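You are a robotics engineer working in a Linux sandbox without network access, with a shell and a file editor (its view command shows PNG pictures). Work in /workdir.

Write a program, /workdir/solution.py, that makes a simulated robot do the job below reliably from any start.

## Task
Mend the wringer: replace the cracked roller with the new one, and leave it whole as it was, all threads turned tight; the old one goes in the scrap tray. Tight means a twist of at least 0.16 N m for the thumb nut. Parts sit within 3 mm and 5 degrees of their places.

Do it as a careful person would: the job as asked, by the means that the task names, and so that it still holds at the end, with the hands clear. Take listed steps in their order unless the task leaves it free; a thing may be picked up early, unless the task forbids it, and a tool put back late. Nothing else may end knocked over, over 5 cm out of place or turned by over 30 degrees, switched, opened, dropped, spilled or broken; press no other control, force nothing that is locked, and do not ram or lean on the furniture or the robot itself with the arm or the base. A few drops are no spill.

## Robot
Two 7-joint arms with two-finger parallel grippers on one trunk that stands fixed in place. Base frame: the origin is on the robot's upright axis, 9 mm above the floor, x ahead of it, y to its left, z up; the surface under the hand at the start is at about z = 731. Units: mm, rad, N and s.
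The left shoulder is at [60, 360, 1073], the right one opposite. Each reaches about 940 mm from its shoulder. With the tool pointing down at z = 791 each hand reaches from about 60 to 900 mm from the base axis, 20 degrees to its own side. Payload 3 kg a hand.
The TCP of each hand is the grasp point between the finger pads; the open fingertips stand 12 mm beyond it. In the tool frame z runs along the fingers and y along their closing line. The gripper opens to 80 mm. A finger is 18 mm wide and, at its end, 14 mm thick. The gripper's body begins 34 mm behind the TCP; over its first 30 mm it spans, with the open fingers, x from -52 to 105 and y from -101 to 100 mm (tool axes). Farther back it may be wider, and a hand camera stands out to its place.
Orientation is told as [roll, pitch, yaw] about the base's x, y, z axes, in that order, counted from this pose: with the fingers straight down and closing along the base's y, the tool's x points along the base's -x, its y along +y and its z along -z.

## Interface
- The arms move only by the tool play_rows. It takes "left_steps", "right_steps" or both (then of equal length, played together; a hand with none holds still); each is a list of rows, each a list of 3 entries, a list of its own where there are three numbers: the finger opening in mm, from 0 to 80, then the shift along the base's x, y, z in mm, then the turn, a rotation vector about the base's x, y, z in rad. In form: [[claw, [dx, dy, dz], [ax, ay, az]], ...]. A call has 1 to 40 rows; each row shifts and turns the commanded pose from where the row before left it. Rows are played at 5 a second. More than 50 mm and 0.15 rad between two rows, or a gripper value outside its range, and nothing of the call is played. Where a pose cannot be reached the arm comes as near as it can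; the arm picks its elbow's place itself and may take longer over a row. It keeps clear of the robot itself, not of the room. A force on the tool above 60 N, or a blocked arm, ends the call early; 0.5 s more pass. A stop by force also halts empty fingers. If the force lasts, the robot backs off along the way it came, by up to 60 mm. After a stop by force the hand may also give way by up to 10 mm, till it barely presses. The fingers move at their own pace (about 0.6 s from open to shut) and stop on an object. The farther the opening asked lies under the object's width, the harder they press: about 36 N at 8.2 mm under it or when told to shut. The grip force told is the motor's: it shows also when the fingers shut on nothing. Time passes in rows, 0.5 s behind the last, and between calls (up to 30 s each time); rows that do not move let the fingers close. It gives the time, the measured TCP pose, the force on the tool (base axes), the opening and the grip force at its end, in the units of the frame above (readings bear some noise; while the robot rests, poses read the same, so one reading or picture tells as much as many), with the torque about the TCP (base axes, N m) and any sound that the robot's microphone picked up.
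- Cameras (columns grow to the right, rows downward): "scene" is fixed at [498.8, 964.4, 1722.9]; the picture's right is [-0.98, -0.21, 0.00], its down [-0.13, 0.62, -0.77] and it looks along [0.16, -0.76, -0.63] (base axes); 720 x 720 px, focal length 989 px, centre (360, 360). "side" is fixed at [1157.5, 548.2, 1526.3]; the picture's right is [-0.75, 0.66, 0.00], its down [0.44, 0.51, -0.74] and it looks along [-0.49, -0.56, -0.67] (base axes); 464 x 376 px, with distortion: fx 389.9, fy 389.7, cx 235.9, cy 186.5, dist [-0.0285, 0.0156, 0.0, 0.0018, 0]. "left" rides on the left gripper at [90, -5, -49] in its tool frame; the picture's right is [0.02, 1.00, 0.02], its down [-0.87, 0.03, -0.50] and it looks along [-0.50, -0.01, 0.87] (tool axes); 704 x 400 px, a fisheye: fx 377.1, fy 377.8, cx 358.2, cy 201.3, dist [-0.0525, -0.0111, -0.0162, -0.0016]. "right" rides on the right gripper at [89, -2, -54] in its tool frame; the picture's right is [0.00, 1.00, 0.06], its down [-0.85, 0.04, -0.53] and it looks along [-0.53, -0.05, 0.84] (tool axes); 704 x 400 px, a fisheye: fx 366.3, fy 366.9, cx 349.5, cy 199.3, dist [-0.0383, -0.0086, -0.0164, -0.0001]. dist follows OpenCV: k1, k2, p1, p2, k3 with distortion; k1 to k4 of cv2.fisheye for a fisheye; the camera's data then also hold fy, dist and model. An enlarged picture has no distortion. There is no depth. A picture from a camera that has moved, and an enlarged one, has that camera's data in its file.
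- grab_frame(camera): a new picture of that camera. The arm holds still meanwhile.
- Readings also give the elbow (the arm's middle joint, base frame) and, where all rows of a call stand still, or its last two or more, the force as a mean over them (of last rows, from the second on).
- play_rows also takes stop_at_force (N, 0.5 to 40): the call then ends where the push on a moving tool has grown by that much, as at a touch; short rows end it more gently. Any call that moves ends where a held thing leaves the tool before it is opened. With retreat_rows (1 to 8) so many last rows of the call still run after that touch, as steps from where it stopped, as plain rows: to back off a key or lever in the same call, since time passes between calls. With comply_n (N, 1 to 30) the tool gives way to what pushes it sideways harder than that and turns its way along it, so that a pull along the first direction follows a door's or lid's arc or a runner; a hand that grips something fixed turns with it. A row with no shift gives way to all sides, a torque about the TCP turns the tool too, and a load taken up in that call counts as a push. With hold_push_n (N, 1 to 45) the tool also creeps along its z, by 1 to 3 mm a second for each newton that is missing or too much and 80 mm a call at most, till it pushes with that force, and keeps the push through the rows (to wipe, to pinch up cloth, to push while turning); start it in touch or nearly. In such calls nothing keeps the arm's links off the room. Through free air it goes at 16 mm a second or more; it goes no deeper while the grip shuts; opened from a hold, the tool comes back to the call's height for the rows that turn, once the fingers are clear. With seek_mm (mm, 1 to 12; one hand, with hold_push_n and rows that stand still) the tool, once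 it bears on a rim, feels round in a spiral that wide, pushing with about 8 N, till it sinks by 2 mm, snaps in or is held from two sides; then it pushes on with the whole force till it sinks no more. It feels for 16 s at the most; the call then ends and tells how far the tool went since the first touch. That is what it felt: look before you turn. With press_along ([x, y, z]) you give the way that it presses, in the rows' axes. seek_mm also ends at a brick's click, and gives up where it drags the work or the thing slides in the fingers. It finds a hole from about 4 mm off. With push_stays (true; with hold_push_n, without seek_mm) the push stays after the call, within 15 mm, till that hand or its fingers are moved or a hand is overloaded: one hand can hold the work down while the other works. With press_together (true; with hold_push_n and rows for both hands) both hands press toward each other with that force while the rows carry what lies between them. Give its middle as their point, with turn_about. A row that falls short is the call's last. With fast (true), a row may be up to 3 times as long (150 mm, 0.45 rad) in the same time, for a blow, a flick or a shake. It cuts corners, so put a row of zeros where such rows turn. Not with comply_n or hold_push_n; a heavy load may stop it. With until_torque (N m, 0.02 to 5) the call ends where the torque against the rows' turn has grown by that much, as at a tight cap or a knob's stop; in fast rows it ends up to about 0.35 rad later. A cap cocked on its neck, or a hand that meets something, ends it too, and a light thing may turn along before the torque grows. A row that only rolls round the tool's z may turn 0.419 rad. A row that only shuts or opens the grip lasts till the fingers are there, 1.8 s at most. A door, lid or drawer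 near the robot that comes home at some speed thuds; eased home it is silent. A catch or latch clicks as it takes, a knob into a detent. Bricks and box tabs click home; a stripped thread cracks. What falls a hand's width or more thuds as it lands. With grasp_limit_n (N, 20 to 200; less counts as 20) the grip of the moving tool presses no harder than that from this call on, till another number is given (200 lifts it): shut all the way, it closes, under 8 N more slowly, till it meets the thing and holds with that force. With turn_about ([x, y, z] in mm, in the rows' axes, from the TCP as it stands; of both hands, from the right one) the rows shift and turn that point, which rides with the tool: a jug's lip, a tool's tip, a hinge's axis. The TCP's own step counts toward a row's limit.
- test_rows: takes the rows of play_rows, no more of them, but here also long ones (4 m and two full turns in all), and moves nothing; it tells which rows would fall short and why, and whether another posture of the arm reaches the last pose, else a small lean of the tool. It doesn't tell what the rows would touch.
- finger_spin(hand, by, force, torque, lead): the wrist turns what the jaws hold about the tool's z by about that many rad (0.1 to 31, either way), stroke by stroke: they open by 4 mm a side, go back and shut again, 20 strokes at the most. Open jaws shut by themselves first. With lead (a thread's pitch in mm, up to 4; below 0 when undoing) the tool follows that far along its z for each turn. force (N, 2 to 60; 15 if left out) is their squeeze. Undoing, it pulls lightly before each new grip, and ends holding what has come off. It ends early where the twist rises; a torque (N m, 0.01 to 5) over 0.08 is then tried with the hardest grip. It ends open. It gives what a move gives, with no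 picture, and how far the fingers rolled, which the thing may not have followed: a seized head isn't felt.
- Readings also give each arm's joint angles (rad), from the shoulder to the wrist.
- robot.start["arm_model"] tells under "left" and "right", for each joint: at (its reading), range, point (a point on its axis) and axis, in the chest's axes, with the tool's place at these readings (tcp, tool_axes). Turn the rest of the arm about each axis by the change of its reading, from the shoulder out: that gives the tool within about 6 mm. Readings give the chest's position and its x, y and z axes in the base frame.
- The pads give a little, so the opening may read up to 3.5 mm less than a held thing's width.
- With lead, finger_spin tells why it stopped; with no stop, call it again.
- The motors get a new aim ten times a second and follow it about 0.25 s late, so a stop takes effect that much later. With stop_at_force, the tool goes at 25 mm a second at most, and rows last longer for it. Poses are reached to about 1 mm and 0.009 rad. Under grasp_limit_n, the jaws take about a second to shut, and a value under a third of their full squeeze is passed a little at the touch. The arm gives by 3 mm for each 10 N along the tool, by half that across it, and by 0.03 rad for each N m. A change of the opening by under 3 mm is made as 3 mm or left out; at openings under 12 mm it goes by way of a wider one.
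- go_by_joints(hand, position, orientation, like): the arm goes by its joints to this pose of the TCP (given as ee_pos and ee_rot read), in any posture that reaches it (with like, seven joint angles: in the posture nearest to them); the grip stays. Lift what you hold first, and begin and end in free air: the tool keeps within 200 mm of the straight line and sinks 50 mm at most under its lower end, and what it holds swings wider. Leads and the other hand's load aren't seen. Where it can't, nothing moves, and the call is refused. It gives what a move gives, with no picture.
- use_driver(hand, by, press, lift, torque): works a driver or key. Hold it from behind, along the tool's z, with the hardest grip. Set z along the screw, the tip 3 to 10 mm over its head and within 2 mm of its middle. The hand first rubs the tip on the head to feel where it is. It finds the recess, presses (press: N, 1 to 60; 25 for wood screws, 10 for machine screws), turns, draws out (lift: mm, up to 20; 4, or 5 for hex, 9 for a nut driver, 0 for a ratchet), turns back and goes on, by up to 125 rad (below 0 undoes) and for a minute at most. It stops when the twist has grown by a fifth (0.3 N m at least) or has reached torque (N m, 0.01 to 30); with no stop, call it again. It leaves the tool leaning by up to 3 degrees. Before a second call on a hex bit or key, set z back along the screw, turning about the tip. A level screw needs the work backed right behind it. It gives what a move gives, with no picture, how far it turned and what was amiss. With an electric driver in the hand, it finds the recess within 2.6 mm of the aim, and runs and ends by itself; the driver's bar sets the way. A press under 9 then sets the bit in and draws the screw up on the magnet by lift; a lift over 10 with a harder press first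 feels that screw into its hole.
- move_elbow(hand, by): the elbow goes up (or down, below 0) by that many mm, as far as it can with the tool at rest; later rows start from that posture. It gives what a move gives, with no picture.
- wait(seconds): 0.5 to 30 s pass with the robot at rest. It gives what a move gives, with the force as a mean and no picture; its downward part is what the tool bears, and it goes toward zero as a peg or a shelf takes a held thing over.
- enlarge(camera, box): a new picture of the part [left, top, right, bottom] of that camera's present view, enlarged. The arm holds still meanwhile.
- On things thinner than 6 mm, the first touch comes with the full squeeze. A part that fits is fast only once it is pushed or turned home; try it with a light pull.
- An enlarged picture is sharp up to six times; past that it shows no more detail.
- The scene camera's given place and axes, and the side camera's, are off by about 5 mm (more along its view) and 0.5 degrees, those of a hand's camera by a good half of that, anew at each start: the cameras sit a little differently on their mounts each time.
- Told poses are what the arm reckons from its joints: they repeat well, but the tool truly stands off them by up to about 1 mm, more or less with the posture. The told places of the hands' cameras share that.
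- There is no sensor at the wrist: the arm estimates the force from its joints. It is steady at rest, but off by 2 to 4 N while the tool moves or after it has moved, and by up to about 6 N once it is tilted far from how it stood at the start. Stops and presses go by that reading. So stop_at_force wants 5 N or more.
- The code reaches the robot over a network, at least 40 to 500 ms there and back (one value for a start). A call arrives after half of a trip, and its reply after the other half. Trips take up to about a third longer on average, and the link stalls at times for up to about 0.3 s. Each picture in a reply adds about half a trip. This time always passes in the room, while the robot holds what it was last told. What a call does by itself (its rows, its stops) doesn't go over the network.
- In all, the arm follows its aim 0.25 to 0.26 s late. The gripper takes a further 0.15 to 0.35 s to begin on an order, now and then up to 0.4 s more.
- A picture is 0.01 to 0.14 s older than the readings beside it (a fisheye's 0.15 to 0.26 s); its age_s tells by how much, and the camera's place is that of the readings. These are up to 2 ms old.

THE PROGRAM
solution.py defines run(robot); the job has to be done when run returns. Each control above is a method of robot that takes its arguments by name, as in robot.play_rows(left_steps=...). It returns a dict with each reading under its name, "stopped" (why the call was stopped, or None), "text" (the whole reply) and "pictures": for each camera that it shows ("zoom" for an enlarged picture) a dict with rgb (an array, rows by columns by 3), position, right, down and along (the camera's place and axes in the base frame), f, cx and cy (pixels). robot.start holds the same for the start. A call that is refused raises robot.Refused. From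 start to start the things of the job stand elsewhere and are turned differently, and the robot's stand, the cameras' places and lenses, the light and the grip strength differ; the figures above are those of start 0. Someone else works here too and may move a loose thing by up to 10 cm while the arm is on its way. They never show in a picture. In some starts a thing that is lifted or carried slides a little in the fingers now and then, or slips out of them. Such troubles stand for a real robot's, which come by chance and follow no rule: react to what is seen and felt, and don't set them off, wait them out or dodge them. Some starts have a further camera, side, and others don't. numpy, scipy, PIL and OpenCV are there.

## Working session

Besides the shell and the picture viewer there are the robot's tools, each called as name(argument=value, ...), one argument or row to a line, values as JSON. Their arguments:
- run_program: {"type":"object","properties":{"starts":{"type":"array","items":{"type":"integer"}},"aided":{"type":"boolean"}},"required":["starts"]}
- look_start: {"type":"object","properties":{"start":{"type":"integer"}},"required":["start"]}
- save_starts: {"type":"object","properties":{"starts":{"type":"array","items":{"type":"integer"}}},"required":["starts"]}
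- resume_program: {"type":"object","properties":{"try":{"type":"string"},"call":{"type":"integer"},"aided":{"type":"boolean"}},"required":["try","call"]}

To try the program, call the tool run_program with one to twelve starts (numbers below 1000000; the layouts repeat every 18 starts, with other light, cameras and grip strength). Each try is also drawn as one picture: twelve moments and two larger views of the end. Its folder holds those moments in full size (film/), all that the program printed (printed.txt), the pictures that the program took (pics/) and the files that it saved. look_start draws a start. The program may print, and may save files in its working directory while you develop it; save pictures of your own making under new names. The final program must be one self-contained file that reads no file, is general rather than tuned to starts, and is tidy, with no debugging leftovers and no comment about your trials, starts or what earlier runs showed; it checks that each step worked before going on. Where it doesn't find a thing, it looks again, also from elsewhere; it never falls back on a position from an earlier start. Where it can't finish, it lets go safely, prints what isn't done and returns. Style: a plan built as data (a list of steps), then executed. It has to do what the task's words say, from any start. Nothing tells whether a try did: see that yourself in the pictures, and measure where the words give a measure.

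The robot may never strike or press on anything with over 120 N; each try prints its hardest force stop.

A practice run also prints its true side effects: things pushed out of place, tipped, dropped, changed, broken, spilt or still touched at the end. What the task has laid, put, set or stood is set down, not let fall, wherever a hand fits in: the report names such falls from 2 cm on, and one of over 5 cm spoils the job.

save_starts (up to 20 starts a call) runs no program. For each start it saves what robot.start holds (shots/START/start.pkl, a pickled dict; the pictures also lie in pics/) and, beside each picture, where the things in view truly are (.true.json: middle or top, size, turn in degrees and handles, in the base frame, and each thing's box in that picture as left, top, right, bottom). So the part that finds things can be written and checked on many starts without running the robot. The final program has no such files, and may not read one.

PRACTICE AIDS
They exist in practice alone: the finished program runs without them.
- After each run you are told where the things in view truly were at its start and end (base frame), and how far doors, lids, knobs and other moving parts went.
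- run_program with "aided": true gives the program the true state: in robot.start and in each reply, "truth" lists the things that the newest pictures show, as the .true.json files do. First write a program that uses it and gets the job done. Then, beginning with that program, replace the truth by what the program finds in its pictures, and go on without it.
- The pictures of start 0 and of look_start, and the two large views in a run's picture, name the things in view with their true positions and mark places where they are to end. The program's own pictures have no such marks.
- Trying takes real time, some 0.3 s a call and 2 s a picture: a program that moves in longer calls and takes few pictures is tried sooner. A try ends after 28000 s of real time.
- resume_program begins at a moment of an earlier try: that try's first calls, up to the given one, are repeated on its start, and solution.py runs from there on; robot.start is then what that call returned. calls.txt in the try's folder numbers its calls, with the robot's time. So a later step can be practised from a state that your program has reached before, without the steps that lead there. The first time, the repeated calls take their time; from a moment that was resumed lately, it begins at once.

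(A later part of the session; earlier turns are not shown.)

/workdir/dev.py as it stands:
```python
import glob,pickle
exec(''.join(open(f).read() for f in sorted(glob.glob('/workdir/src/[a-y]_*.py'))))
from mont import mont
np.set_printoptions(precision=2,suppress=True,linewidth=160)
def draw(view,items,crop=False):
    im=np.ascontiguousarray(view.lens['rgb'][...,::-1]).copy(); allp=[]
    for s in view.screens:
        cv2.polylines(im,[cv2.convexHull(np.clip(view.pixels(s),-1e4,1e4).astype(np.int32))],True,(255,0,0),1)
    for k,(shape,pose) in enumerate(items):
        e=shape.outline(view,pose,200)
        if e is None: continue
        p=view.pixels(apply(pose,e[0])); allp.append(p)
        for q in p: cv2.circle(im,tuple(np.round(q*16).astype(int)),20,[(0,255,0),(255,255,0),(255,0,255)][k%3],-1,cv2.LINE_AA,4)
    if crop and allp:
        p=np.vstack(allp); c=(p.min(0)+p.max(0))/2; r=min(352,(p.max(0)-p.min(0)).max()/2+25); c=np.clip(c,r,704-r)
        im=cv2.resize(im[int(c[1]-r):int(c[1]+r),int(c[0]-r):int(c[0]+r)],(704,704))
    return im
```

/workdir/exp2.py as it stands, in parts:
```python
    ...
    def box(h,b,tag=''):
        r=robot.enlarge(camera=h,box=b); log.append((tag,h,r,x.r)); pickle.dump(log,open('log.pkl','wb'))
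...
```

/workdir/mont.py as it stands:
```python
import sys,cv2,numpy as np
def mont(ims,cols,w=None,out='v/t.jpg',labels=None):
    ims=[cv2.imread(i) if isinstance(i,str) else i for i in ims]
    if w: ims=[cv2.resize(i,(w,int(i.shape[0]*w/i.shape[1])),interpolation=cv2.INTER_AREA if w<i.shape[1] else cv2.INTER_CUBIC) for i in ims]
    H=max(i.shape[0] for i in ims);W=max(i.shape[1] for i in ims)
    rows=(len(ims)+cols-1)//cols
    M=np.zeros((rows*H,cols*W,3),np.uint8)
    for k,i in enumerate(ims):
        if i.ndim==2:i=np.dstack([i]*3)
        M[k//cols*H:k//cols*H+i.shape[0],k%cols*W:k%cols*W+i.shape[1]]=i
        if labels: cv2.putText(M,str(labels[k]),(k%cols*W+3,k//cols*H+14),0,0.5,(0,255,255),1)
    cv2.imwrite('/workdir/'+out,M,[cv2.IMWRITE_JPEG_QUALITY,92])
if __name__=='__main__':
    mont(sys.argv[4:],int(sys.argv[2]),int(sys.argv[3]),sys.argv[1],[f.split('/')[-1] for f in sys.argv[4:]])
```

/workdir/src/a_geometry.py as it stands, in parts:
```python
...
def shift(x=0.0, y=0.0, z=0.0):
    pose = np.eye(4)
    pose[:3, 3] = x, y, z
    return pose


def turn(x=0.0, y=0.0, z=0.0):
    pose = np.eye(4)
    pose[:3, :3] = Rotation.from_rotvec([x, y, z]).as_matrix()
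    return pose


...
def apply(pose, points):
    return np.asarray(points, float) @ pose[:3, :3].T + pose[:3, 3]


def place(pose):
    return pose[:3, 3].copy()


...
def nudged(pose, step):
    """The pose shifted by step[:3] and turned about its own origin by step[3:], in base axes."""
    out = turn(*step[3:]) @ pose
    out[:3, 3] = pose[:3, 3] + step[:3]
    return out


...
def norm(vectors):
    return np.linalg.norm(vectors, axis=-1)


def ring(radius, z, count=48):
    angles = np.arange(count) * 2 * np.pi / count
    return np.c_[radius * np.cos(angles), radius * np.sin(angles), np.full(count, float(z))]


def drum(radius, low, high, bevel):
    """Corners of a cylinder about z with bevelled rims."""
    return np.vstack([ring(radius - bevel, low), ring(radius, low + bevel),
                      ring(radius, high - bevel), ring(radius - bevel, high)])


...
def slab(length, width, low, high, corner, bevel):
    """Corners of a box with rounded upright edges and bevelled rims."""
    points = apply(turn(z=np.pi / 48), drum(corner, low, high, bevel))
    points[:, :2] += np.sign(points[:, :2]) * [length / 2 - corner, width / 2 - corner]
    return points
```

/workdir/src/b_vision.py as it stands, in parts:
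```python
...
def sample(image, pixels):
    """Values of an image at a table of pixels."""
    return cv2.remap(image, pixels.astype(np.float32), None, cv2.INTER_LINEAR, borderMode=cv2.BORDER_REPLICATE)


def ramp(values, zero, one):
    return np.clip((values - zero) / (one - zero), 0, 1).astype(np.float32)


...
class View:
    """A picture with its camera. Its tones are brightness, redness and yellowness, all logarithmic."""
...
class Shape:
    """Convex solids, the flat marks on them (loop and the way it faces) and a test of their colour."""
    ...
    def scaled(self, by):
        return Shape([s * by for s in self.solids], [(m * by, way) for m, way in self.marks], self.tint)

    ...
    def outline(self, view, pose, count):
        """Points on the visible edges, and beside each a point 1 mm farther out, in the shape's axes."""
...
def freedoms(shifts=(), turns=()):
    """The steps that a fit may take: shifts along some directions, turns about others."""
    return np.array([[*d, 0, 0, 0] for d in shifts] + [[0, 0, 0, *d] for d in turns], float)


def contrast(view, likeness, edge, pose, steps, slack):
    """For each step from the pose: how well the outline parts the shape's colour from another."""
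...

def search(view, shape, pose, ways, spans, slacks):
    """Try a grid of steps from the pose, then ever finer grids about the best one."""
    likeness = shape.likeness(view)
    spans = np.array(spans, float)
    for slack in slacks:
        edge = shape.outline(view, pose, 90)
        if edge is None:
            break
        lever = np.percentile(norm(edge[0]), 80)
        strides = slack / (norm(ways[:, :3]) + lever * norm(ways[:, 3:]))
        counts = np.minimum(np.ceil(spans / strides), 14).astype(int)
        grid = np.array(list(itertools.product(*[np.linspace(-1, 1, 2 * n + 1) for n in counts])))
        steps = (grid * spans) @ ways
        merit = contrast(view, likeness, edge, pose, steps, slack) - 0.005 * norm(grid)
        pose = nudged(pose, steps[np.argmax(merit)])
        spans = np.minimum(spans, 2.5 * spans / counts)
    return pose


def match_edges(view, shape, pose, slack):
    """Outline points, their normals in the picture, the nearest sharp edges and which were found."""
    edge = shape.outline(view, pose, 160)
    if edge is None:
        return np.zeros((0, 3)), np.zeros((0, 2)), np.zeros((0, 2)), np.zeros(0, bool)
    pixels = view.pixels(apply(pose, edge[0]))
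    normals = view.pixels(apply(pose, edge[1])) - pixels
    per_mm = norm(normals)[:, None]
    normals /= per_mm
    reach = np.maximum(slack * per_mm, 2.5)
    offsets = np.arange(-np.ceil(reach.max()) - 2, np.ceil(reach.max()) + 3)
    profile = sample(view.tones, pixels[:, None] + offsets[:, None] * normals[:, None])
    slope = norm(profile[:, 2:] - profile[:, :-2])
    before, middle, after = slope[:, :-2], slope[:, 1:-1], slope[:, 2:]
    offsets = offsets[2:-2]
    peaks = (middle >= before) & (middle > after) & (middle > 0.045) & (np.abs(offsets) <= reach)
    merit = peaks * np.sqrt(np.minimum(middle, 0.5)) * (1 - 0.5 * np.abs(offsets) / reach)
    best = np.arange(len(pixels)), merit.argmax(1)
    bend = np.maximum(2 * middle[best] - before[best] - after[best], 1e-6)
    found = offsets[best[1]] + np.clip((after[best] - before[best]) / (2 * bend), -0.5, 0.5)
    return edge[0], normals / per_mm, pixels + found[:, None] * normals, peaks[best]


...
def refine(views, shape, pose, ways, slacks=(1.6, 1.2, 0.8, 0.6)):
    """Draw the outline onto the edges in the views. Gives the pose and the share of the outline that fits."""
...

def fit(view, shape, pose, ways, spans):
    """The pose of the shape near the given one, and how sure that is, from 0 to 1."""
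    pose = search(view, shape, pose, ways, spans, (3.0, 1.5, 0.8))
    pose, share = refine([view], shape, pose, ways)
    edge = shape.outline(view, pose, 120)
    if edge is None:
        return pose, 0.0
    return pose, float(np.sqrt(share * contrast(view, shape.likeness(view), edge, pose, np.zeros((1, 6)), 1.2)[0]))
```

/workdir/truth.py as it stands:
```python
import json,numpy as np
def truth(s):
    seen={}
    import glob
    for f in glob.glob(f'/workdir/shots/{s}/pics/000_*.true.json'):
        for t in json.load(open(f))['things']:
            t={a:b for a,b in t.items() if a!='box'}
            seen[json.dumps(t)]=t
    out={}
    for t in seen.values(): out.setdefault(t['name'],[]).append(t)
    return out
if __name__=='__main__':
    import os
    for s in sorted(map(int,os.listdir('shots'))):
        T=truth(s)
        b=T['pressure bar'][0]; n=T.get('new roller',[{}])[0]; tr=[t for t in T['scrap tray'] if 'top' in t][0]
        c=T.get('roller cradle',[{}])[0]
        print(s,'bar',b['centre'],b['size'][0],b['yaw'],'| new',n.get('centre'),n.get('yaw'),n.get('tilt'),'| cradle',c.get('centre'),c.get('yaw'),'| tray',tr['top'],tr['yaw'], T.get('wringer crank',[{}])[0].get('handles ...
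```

View /workdir/v/a.jpg

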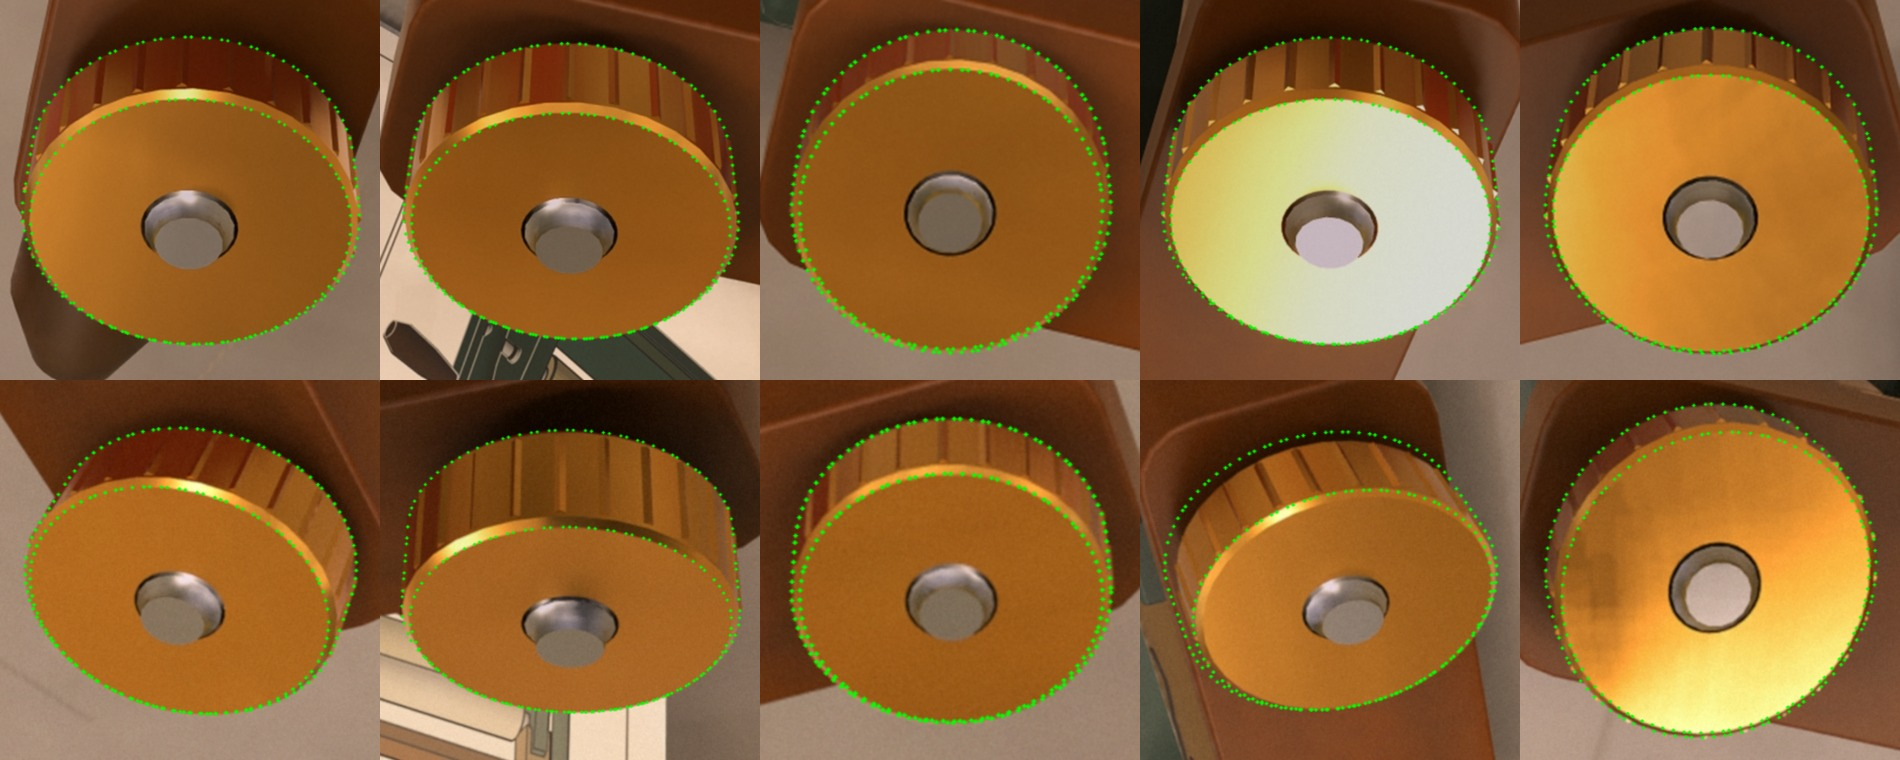

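```bash
cd /workdir; python3 - <<'E'
s=open('src/b_vision.py').read()
a=s.index('def search('); b=s.index('def match_edges(')
s=s[:a]+'''def lattice(counts):
    return np.array(list(itertools.product(*[range(-n, n + 1) for n in counts])), float)


def sensitivity(view, edge, pose, ways):
    """How far each outline point seems to move outward, in mm, for a unit step along each way."""
    pixels = view.pixels(apply(pose, edge[0]))
    normals = view.pixels(apply(pose, edge[1])) - pixels
    normals /= norm(normals)[:, None] ** 2
    return np.column_stack([((view.pixels(apply(nudged(pose, 1e-3 * way), edge[0])) - pixels) * normals).sum(1)
                            for way in ways]) * 1e3


def search(view, shape, pose, ways, spans, slacks):
    """Try a grid of steps within the spans, then ever finer grids about the best one."""
    likeness = shape.likeness(view)
    ways = ways * np.array(spans, float)[:, None]
    gone = np.zeros(len(ways))
    for level, slack in enumerate(slacks):
        edge = shape.outline(view, pose, 140 if level else 80)
        if edge is None:
            break
        moves = sensitivity(view, edge, pose, ways) / slack
        if level == 0:
            counts = np.clip(np.ceil(1.4 * np.sqrt((moves ** 2).mean(0))), 1, 14).astype(int)
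            grid = lattice(counts) / counts
        else:
            values, axes = np.linalg.eigh(moves.T @ moves / len(moves) / 0.5 ** 2 + 25 * np.eye(len(ways)))
            grid = lattice([5 if len(ways) < 4 else 3 if len(ways) < 5 else 2] * len(ways)) @ (axes / np.sqrt(values)).T
            grid = grid[np.abs(gone + grid).max(1) < 1.2]
        merit = contrast(view, likeness, edge, pose, grid @ ways, slack)
        best = grid[np.argmax(merit - 0.01 * norm(gone + grid))]
        pose, gone = nudged(pose, best @ ways), gone + best
    return pose


'''+s[b:]
a=s.index('def fit(')
s=s[:a]+'''def fit(view, shape, pose, ways, spans):
    """The pose of the shape near the given one, and how sure that is, from 0 to 1."""
    fine = max(0.25, 1.6 * norm(place(pose) - place(view.pose)) / view.lens["f"])
    pose = search(view, shape, pose, ways, spans, np.geomspace(3.0, fine, 5))
    pose, share = refine([view], shape, pose, ways, fine * np.array([2.0, 1.6, 1.6]))
    edge = shape.outline(view, pose, 120)
    if edge is None:
        return pose, 0.0
    return pose, float(share * np.sqrt(contrast(view, shape.likeness(view), edge, pose, np.zeros((1, 6)), 2 * fine)[0]))

'''
open('src/b_vision.py','w').write(s)
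E
cat > t1.py <<'E'
from dev import *
from scipy.optimize import least_squares
L=pickle.load(open('runs/008_start0/log.pkl','rb'))
nut=Shape([drum(15,4,13,0.8)],[(ring(14.2,13),UP),(ring(4.15,13),UP),(ring(2.8,15),UP)])
ims=[];E={}
for h,ix,N in(('right',range(3,8),[765.3,-282.2,904]),('left',range(11,16),[795,.9,904])):
    V=[View(L[i][1]['pictures']['zoom']) for i in ix]; sh=nut.scaled(.935); obs=[]
    for v in V:
        p,q=fit(v,sh,shift(*N),freedoms(np.eye(3)),[8,8,8]); print(h,place(p),q); ims.append(draw(v,[(sh,p)],True))
        obs.append(apply(inv(v.pose)@p,[0,0,13*.935]))
    def res(x,dep=0.1):
        e=nudged(np.eye(4),x[:6]); r=[]
        for v,o in zip(V,obs):
            c=apply(inv(v.told@e),x[6:]); d=o/norm(o); r+=[*(c-(c@d)*d)/0.2,(c@d-norm(o))*dep]
        return np.r_[r,x[:3]/3,x[3:6]/0.005,(x[8]-916.3)/0.2]
    s=least_squares(res,np.r_[np.zeros(6),N],x_scale=[1]*3+[.01]*3+[1]*3); print(s.x[:3],np.degrees(s.x[3:6]),s.x[6:]); r=s.fun[:20].reshape(5,4); print(norm(r[:,:3])*.2,r[:,3]*10)
    E[h]=nudged(np.eye(4),s.x[:6])
pickle.dump(E,open('E0.pkl','wb'))
mont([ims[i] for i in (1,3,8,9)],4,470,'v/a.jpg')
E
time python3 t1.py
```

```text
right [ 765.62 -283.    906.74] 0.6790164332836867
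right [ 766.73 -282.18  906.59] 0.6789124622941017
right [ 766.64 -281.94  906.72] 0.6415025949478149
right [ 765.81 -281.54  907.03] 0.6854583084583282
right [ 764.72 -280.5   907.91] 0.6839461326599121
[ 0.34 -2.46  0.4 ] [-0.01  0.06  0.04] [ 765.49 -281.76  916.31]
[0.41 0.25 0.33 0.48 0.61] [1.1  1.03 1.12 2.03 2.14]
left [794.57   3.49 899.99] 0.6367515437304974
left [797.84   1.39 899.9 ] 0.6599396076053381
left [797.54   1.64 898.91] 0.6318661831319332
left [794.82  -1.55 901.26] 0.6623672559857369
left [791.91  -1.43 901.25] 0.6271467536687851
[-1.43 -0.58 -3.67] [-0.17 -0.18 -0.08] [794.1    0.83 916.29]
[0.69 0.46 0.23 0.1  0.6 ] [-1.3  -1.38 -2.13  0.23 -0.11]
real	0m2.154s
user	0m2.253s
sys	0m0.201s
```

View /workdir/v/a.jpg

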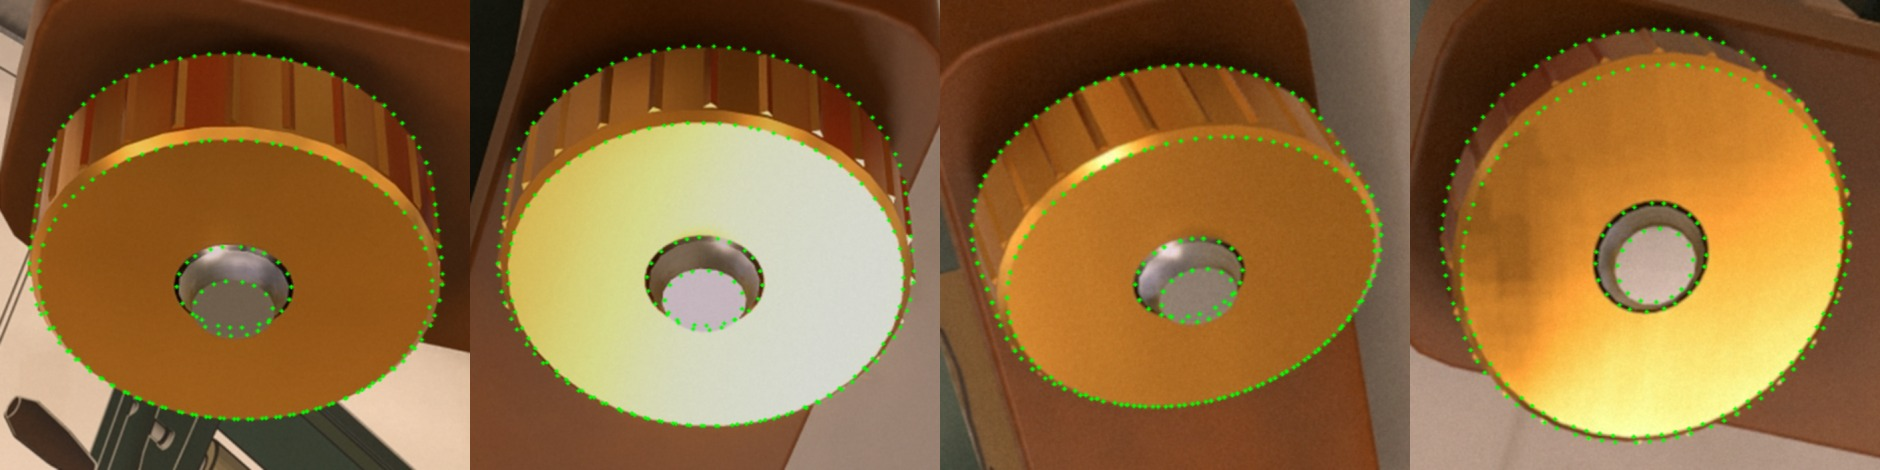

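```bash
cd /workdir; cat > t2.py <<'E'
from dev import *
from truth import truth
R=[]
for s in range(18):
    T=truth(s); k=T['pressure bar'][0]['size'][0]/340; tr=[t for t in T['scrap tray'] if 'top' in t][0]
    ft=[t['foot_top_z'][0] for t in T['scrap tray']+T.get('roller cradle',[]) if 'foot_top_z' in t]
    if not ft: continue
    z0=ft[0]; d=lambda n: norm(np.subtract(*[t['centre'] for t in T[n]]))/k; z=lambda n:(T[n][0]['centre'][2]-z0)/k
    R.append([k,d('thumb nut'),d('bearing block'),z('cracked roller'),z('bearing block'),z('pressure bar'),z('thumb nut'),T['cracked roller'][0]['size'][0]/k,tr['size'][0]/k,tr['size'][1]/k,(tr['top'][2]-z0)/k])
print(np.mean(R,0),np.std(R,0))
L=pickle.load(open('runs/009_start0/log.pkl','rb')); E=pickle.load(open('E0.pkl','rb')); k=.935
def V(i): return View(L[i][2]['pictures']['zoom'],E[L[i][1]])
W=shift(780.4,-140.5,731.3)@turn(z=np.arctan2(282.6,29.7))
# ortho views in the wringer frame (nominal mm), 10 px per mm
def ortho(v,pose,o,a,b,ra,rb,sc=8):
    A,B=np.meshgrid(np.arange(*ra,1/sc),np.arange(*rb,1/sc)); P=(np.array(o)+A[...,None]*a+B[...,None]*b)*k
    im=sample(v.lens['rgb'][...,::-1].copy(),v.pixels(apply(pose,P))); im=(255*(im/255.)**0.7).astype(np.uint8)
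    for t in range(int(np.ceil(ra[0]/5)*5),ra[1],5):
        x=int((t-ra[0])*sc); im[::4,x]=(0,255,255); 
        if t%10==0: cv2.putText(im,str(t),(x,12),0,.45,(255,255,255),1)
    for t in range(int(np.ceil(rb[0]/5)*5),rb[1],5):
        y=int((t-rb[0])*sc); im[y,::4]=(0,255,255); cv2.putText(im,str(t),(0,y),0,.45,(255,255,255),1)
    return im
X,Y,Z=np.eye(3)
ims=[ortho(V(20),W,[-128,0,0],Y,Z,(-28,28),(110,166)),ortho(V(21),W,[0,0,149],Y,X,(-28,28),(-148,-92)),ortho(V(21),W,[0,0,121],Y,X,(-28,28),(-148,-92)),ortho(V(21),W,[0,0,135],Y,X,(-28,28),(-140,-84)),
 ortho(V(11),W,[-134,0,0],Y,Z,(-28,28),(118,174)),ortho(V(5),W,[0,0,184.4],Y,X,(-28,28),(-178,-122)),ortho(V(4),W,[0,0,9],Y,X,(-75,75),(-200,-50),3),
 ortho(V(23),shift(665,-189,731.3)@turn(z=1.466),[0,-14,0],X,Z,(-28,28),(-4,52))]
mont(ims,4,None,'v/a.jpg')
E
python3 t2.py
```

```text
[  0.95 304.11 240.11 115.64 145.42 177.06 191.61 266.08 302.05  91.87   4.02] [0.02 0.45 0.41 0.49 0.35 0.38 0.42 0.42 0.35 0.28 0.38]
```

View /workdir/v/a.jpg

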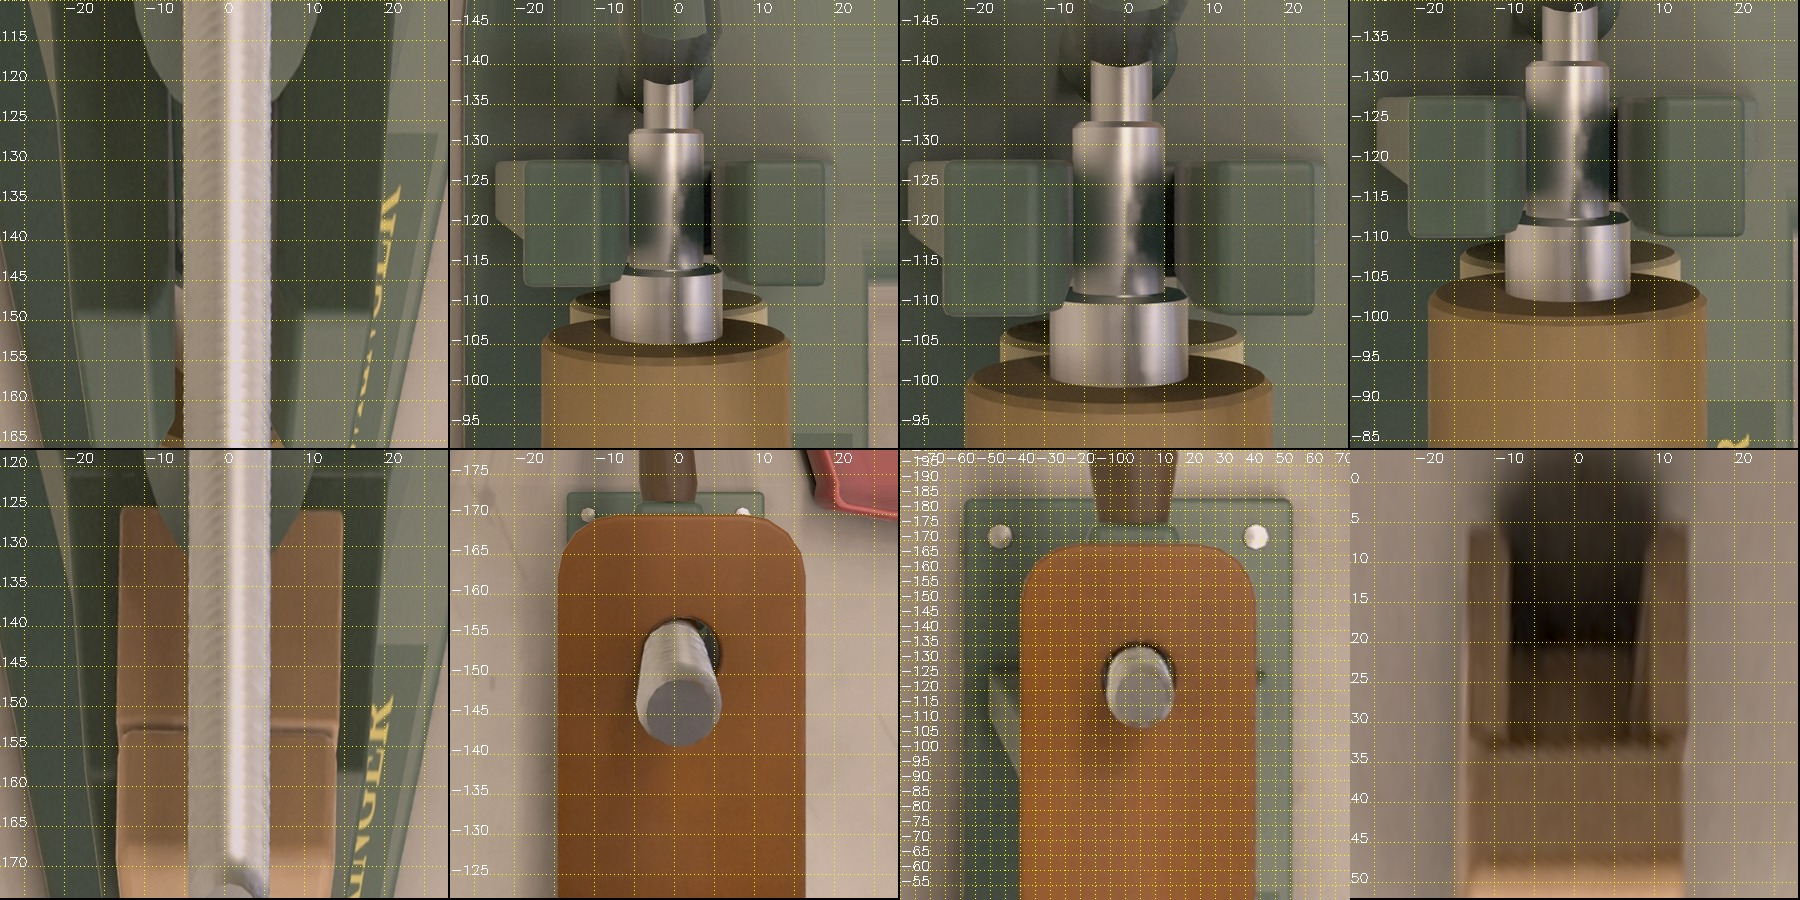

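```bash
cd /workdir; cat > src/c_parts.py <<'E'

# ---------------------------------------------------------------- the wringer's design
# Sizes at scale 1. The wringer's axes: x along the rollers, y toward the robot, z up from the bench.

STUD_X, STUD_TOP = 152.0, 200.0
HORN_X, HORN_TOP = 120.0, 149.5
ROLLER_Z, BLOCK_Z, BAR_Z, NUT_Z = 115.5, 161.5, 177.0, 193.5
THREAD_PITCH, THREAD_LENGTH = 1.25, 8.0
TRAY_LENGTH, TRAY_WIDTH, TRAY_HEIGHT, TRAY_FLOOR = 310.0, 100.0, 30.0, 4.0
X, Y = np.eye(3)[:2]


def warmth(tones):
    return tones[..., 1] / 2 + tones[..., 2] / 1.5


def is_brass(tones):
    return np.maximum(ramp(tones[..., 2], 0.35, 0.8), 0.6 * ramp(tones[..., 0], 5.2, 5.45))


def is_dark_wood(tones):
    return ramp(tones[..., 1], 0.45, 0.85)


def is_light_wood(tones):
    return ramp(warmth(tones), 0.3, 0.55)


def is_white(tones):
    level = np.median(tones[..., 0])
    return ramp(tones[..., 0], level - 0.35, level + 0.35) * ramp(warmth(tones), 0.85, 0.55)


def is_red(tones):
    return ramp(tones[..., 1], 0.7, 1.1) * ramp(tones[..., 1] - tones[..., 2], 0.3, 0.7)


def is_green(tones):
    return ramp(tones[..., 1] - np.median(tones[..., 1]), -0.15, -0.4) * ramp(tones[..., 0], 4.8, 4.4)


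def roller_shape(tint):
    lying = turn(y=np.pi / 2)
    drums = drum(20, -100, 100, 1.0), drum(8.5, -110.5, 110.5, 0.6), drum(5.7, -133, 133, 0.6)
    return Shape([apply(lying, d) for d in drums], tint=tint)


def block_shape():
    """Its origin is the middle of the head; two cheeks and the web between them hang below."""
    cheeks = [box([9 * s, 14 * s], [-13.8, 13.8], [-36, -8]) for s in (-1, 1)]
    faces = [(box([14 * s], [-13.6, 13.6], [-35.8, -8.3]), s * X) for s in (-1, 1)]
    grooves = [(box([-9, 9], [14 * s], [-36, -8]), s * Y) for s in (-1, 1)]
    solids = [slab(28, 28, -8, 8, 1.6, 0.8), *cheeks, box([-8, 8], [-5.7, 5.7], [-40, -8])]
    return Shape(solids, faces + grooves, is_light_wood)


NUT_MARKS = [(ring(14.05, 4.5), UP), (ring(4.2, 4.5), UP)]
SHAPES = {
    "nut": Shape([drum(14.9, -4.5, 4.5, 0.8), drum(9, -8.5, -4.5, 0.3)],
                 NUT_MARKS + [(ring(14.05, -4.5), -UP), (ring(8.8, -8.5), -UP), (ring(4.2, -8.5), -UP)], is_brass),
    "screwed nut": Shape([drum(14.9, -4.5, 4.5, 0.8)], NUT_MARKS + [(ring(2.8, 6.5), UP)], is_brass),
    "bar": Shape([slab(340, 32, -7.5, 7.5, 8, 0.5)],
                 [(ring(4.9, 7.5 * s) + [x, 0, 0], s * UP) for x in (-STUD_X, STUD_X) for s in (-1, 1)], is_dark_wood),
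    "block": block_shape(),
    "old roller": roller_shape(is_light_wood),
    "new roller": roller_shape(is_white),
    "tray": Shape([slab(TRAY_LENGTH, TRAY_WIDTH, 0, TRAY_HEIGHT, 8, 1.0)], tint=is_red),
}

E
cat > t3.py <<'E'
from dev import *
import time
L=pickle.load(open('runs/009_start0/log.pkl','rb')); E=pickle.load(open('E0.pkl','rb')); k=.935
HOME=np.diag([-1.,1,-1,1])
def tool(i):
    h=L[i][1]; r=L[i][3]; T=shift(*r[h+'_ee_pos']); T[:3,:3]=Rotation.from_euler('xyz',r[h+'_ee_rot']).as_matrix(); return T@HOME
def V(i):
    h=L[i][1]; w=L[i][3][h+'_grip_width']/2
    return View(L[i][2]['pictures']['zoom'],E[h],[apply(tool(i),np.vstack([box([-9.5,9.5],[s*(w-0.3),s*(w+15)],[-8,12.8]),box([-11,11],[s*(w+8),s*(w+30)],[-45,-30])])) for s in(-1,1)])
wy=np.arctan2(282.6,29.7);W=shift(780.4,-140.5,731.3)@turn(z=wy)
ims=[]
for i,name,P in[(0,'nut',shift(765,-281.5,946)),(2,'nut',shift(794.5,0,946)@turn(z=-.4)),(4,'bar',W@shift(z=177*k)),(5,'bar',W@shift(z=177*k)),(8,'bar',W@shift(z=177*k+44)),
   (11,'block',W@shift(-120*k,0,161.5*k)),(13,'block',W@shift(-120*k,0,161.5*k+69)),(18,'block',W@shift(120*k,0,161.5*k+55)),(23,'old roller',W@shift(z=115.5*k)),(24,'old roller',W@shift(z=115.5*k)),(27,'old roller',W@shift(z=115.5*k+64)),(32,'new roller',shift(792,205,749.5)@turn(z=np.radians(-101)))]:
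    v=V(i); sh=SHAPES[name].scaled(k); t=time.time(); a=P[:3,:3].T
    p,q=fit(v,sh,P,freedoms([a[0],a[2]],[a[1]]),[8,8,.25]); p,q2=refine([v],sh,p,freedoms(a,a[1:] if name not in('nut',) else a[1:2]),(1.2,.8,.6,.5))
    g=gap(np.eye(4),inv(P)@p); H=inv(tool(i))@p
    print(i,name,'d',g[:3],np.degrees(g[3:]),'q %.2f %.2f t %.1f'%(q,q2,time.time()-t),'in tool',place(H),'yaw %.2f'%np.degrees(H[1,0])); ims.append(draw(v,[(sh,p)],True))
mont(ims,4,450,'v/a.jpg')
E
python3 t3.py
```

```text
0 nut d [ 0.25 -0.23  3.39] [ 0.   -0.48  0.  ] q 0.82 0.99 t 0.1 in tool [ 0.14 -0.31  5.02] yaw 0.11
2 nut d [ 5.03 -0.5   2.08] [ 0.   -0.82 -0.  ] q 0.63 0.97 t 0.1 in tool [-2.09 -0.25  8.74] yaw -0.15
4 bar d [ 0.63  0.22 -0.48] [ 0.    0.39 -0.04] q 0.90 0.95 t 0.1 in tool [-69.76   0.32  64.41] yaw -0.03
5 bar d [-0.13 -0.71 -7.32] [-0.    1.19 -0.36] q 0.49 0.59 t 0.1 in tool [-67.26  -1.51   9.56] yaw -0.48
8 bar d [ 0.52 -0.19 -4.59] [-0.    1.36 -0.38] q 0.53 0.82 t 0.1 in tool [-67.44  -1.04   7.2 ] yaw -0.49
11 block d [ 0.35  0.15 -1.31] [-0.   -0.25 -0.52] q 0.49 0.72 t 0.1 in tool [-2.16 -0.55 58.9 ] yaw -0.41
13 block d [-0.01  0.25 -1.45] [ 0.   -0.32  0.33] q 0.58 0.81 t 0.1 in tool [-1.2  -0.39  5.65] yaw 0.45
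18 block d [0.27 0.4  8.29] [0.   1.41 0.91] q 0.32 0.56 t 0.1 in tool [-0.11  0.35  2.81] yaw 0.80
23 old roller d [ 0.2  -0.71  0.51] [-0.   -0.06  0.02] q 0.47 0.92 t 0.1 in tool [-12.78  -0.6   88.58] yaw 0.03
24 old roller d [-0.63  0.56 -1.88] [ 0.   -0.72 -0.02] q 0.39 0.74 t 0.1 in tool [ 0.08 -0.05  4.24] yaw 0.10
27 old roller d [-0.47 -0.   -1.29] [ 0.    0.76 -0.26] q 0.48 0.87 t 0.1 in tool [-0.21 -0.1   4.72] yaw -0.26
32 new roller d [ 1.86 -0.16  5.77] [-0.   -1.54 -0.11] q 0.45 0.69 t 0.1 in tool [-1.74 -0.11 96.03] yaw 0.08
```

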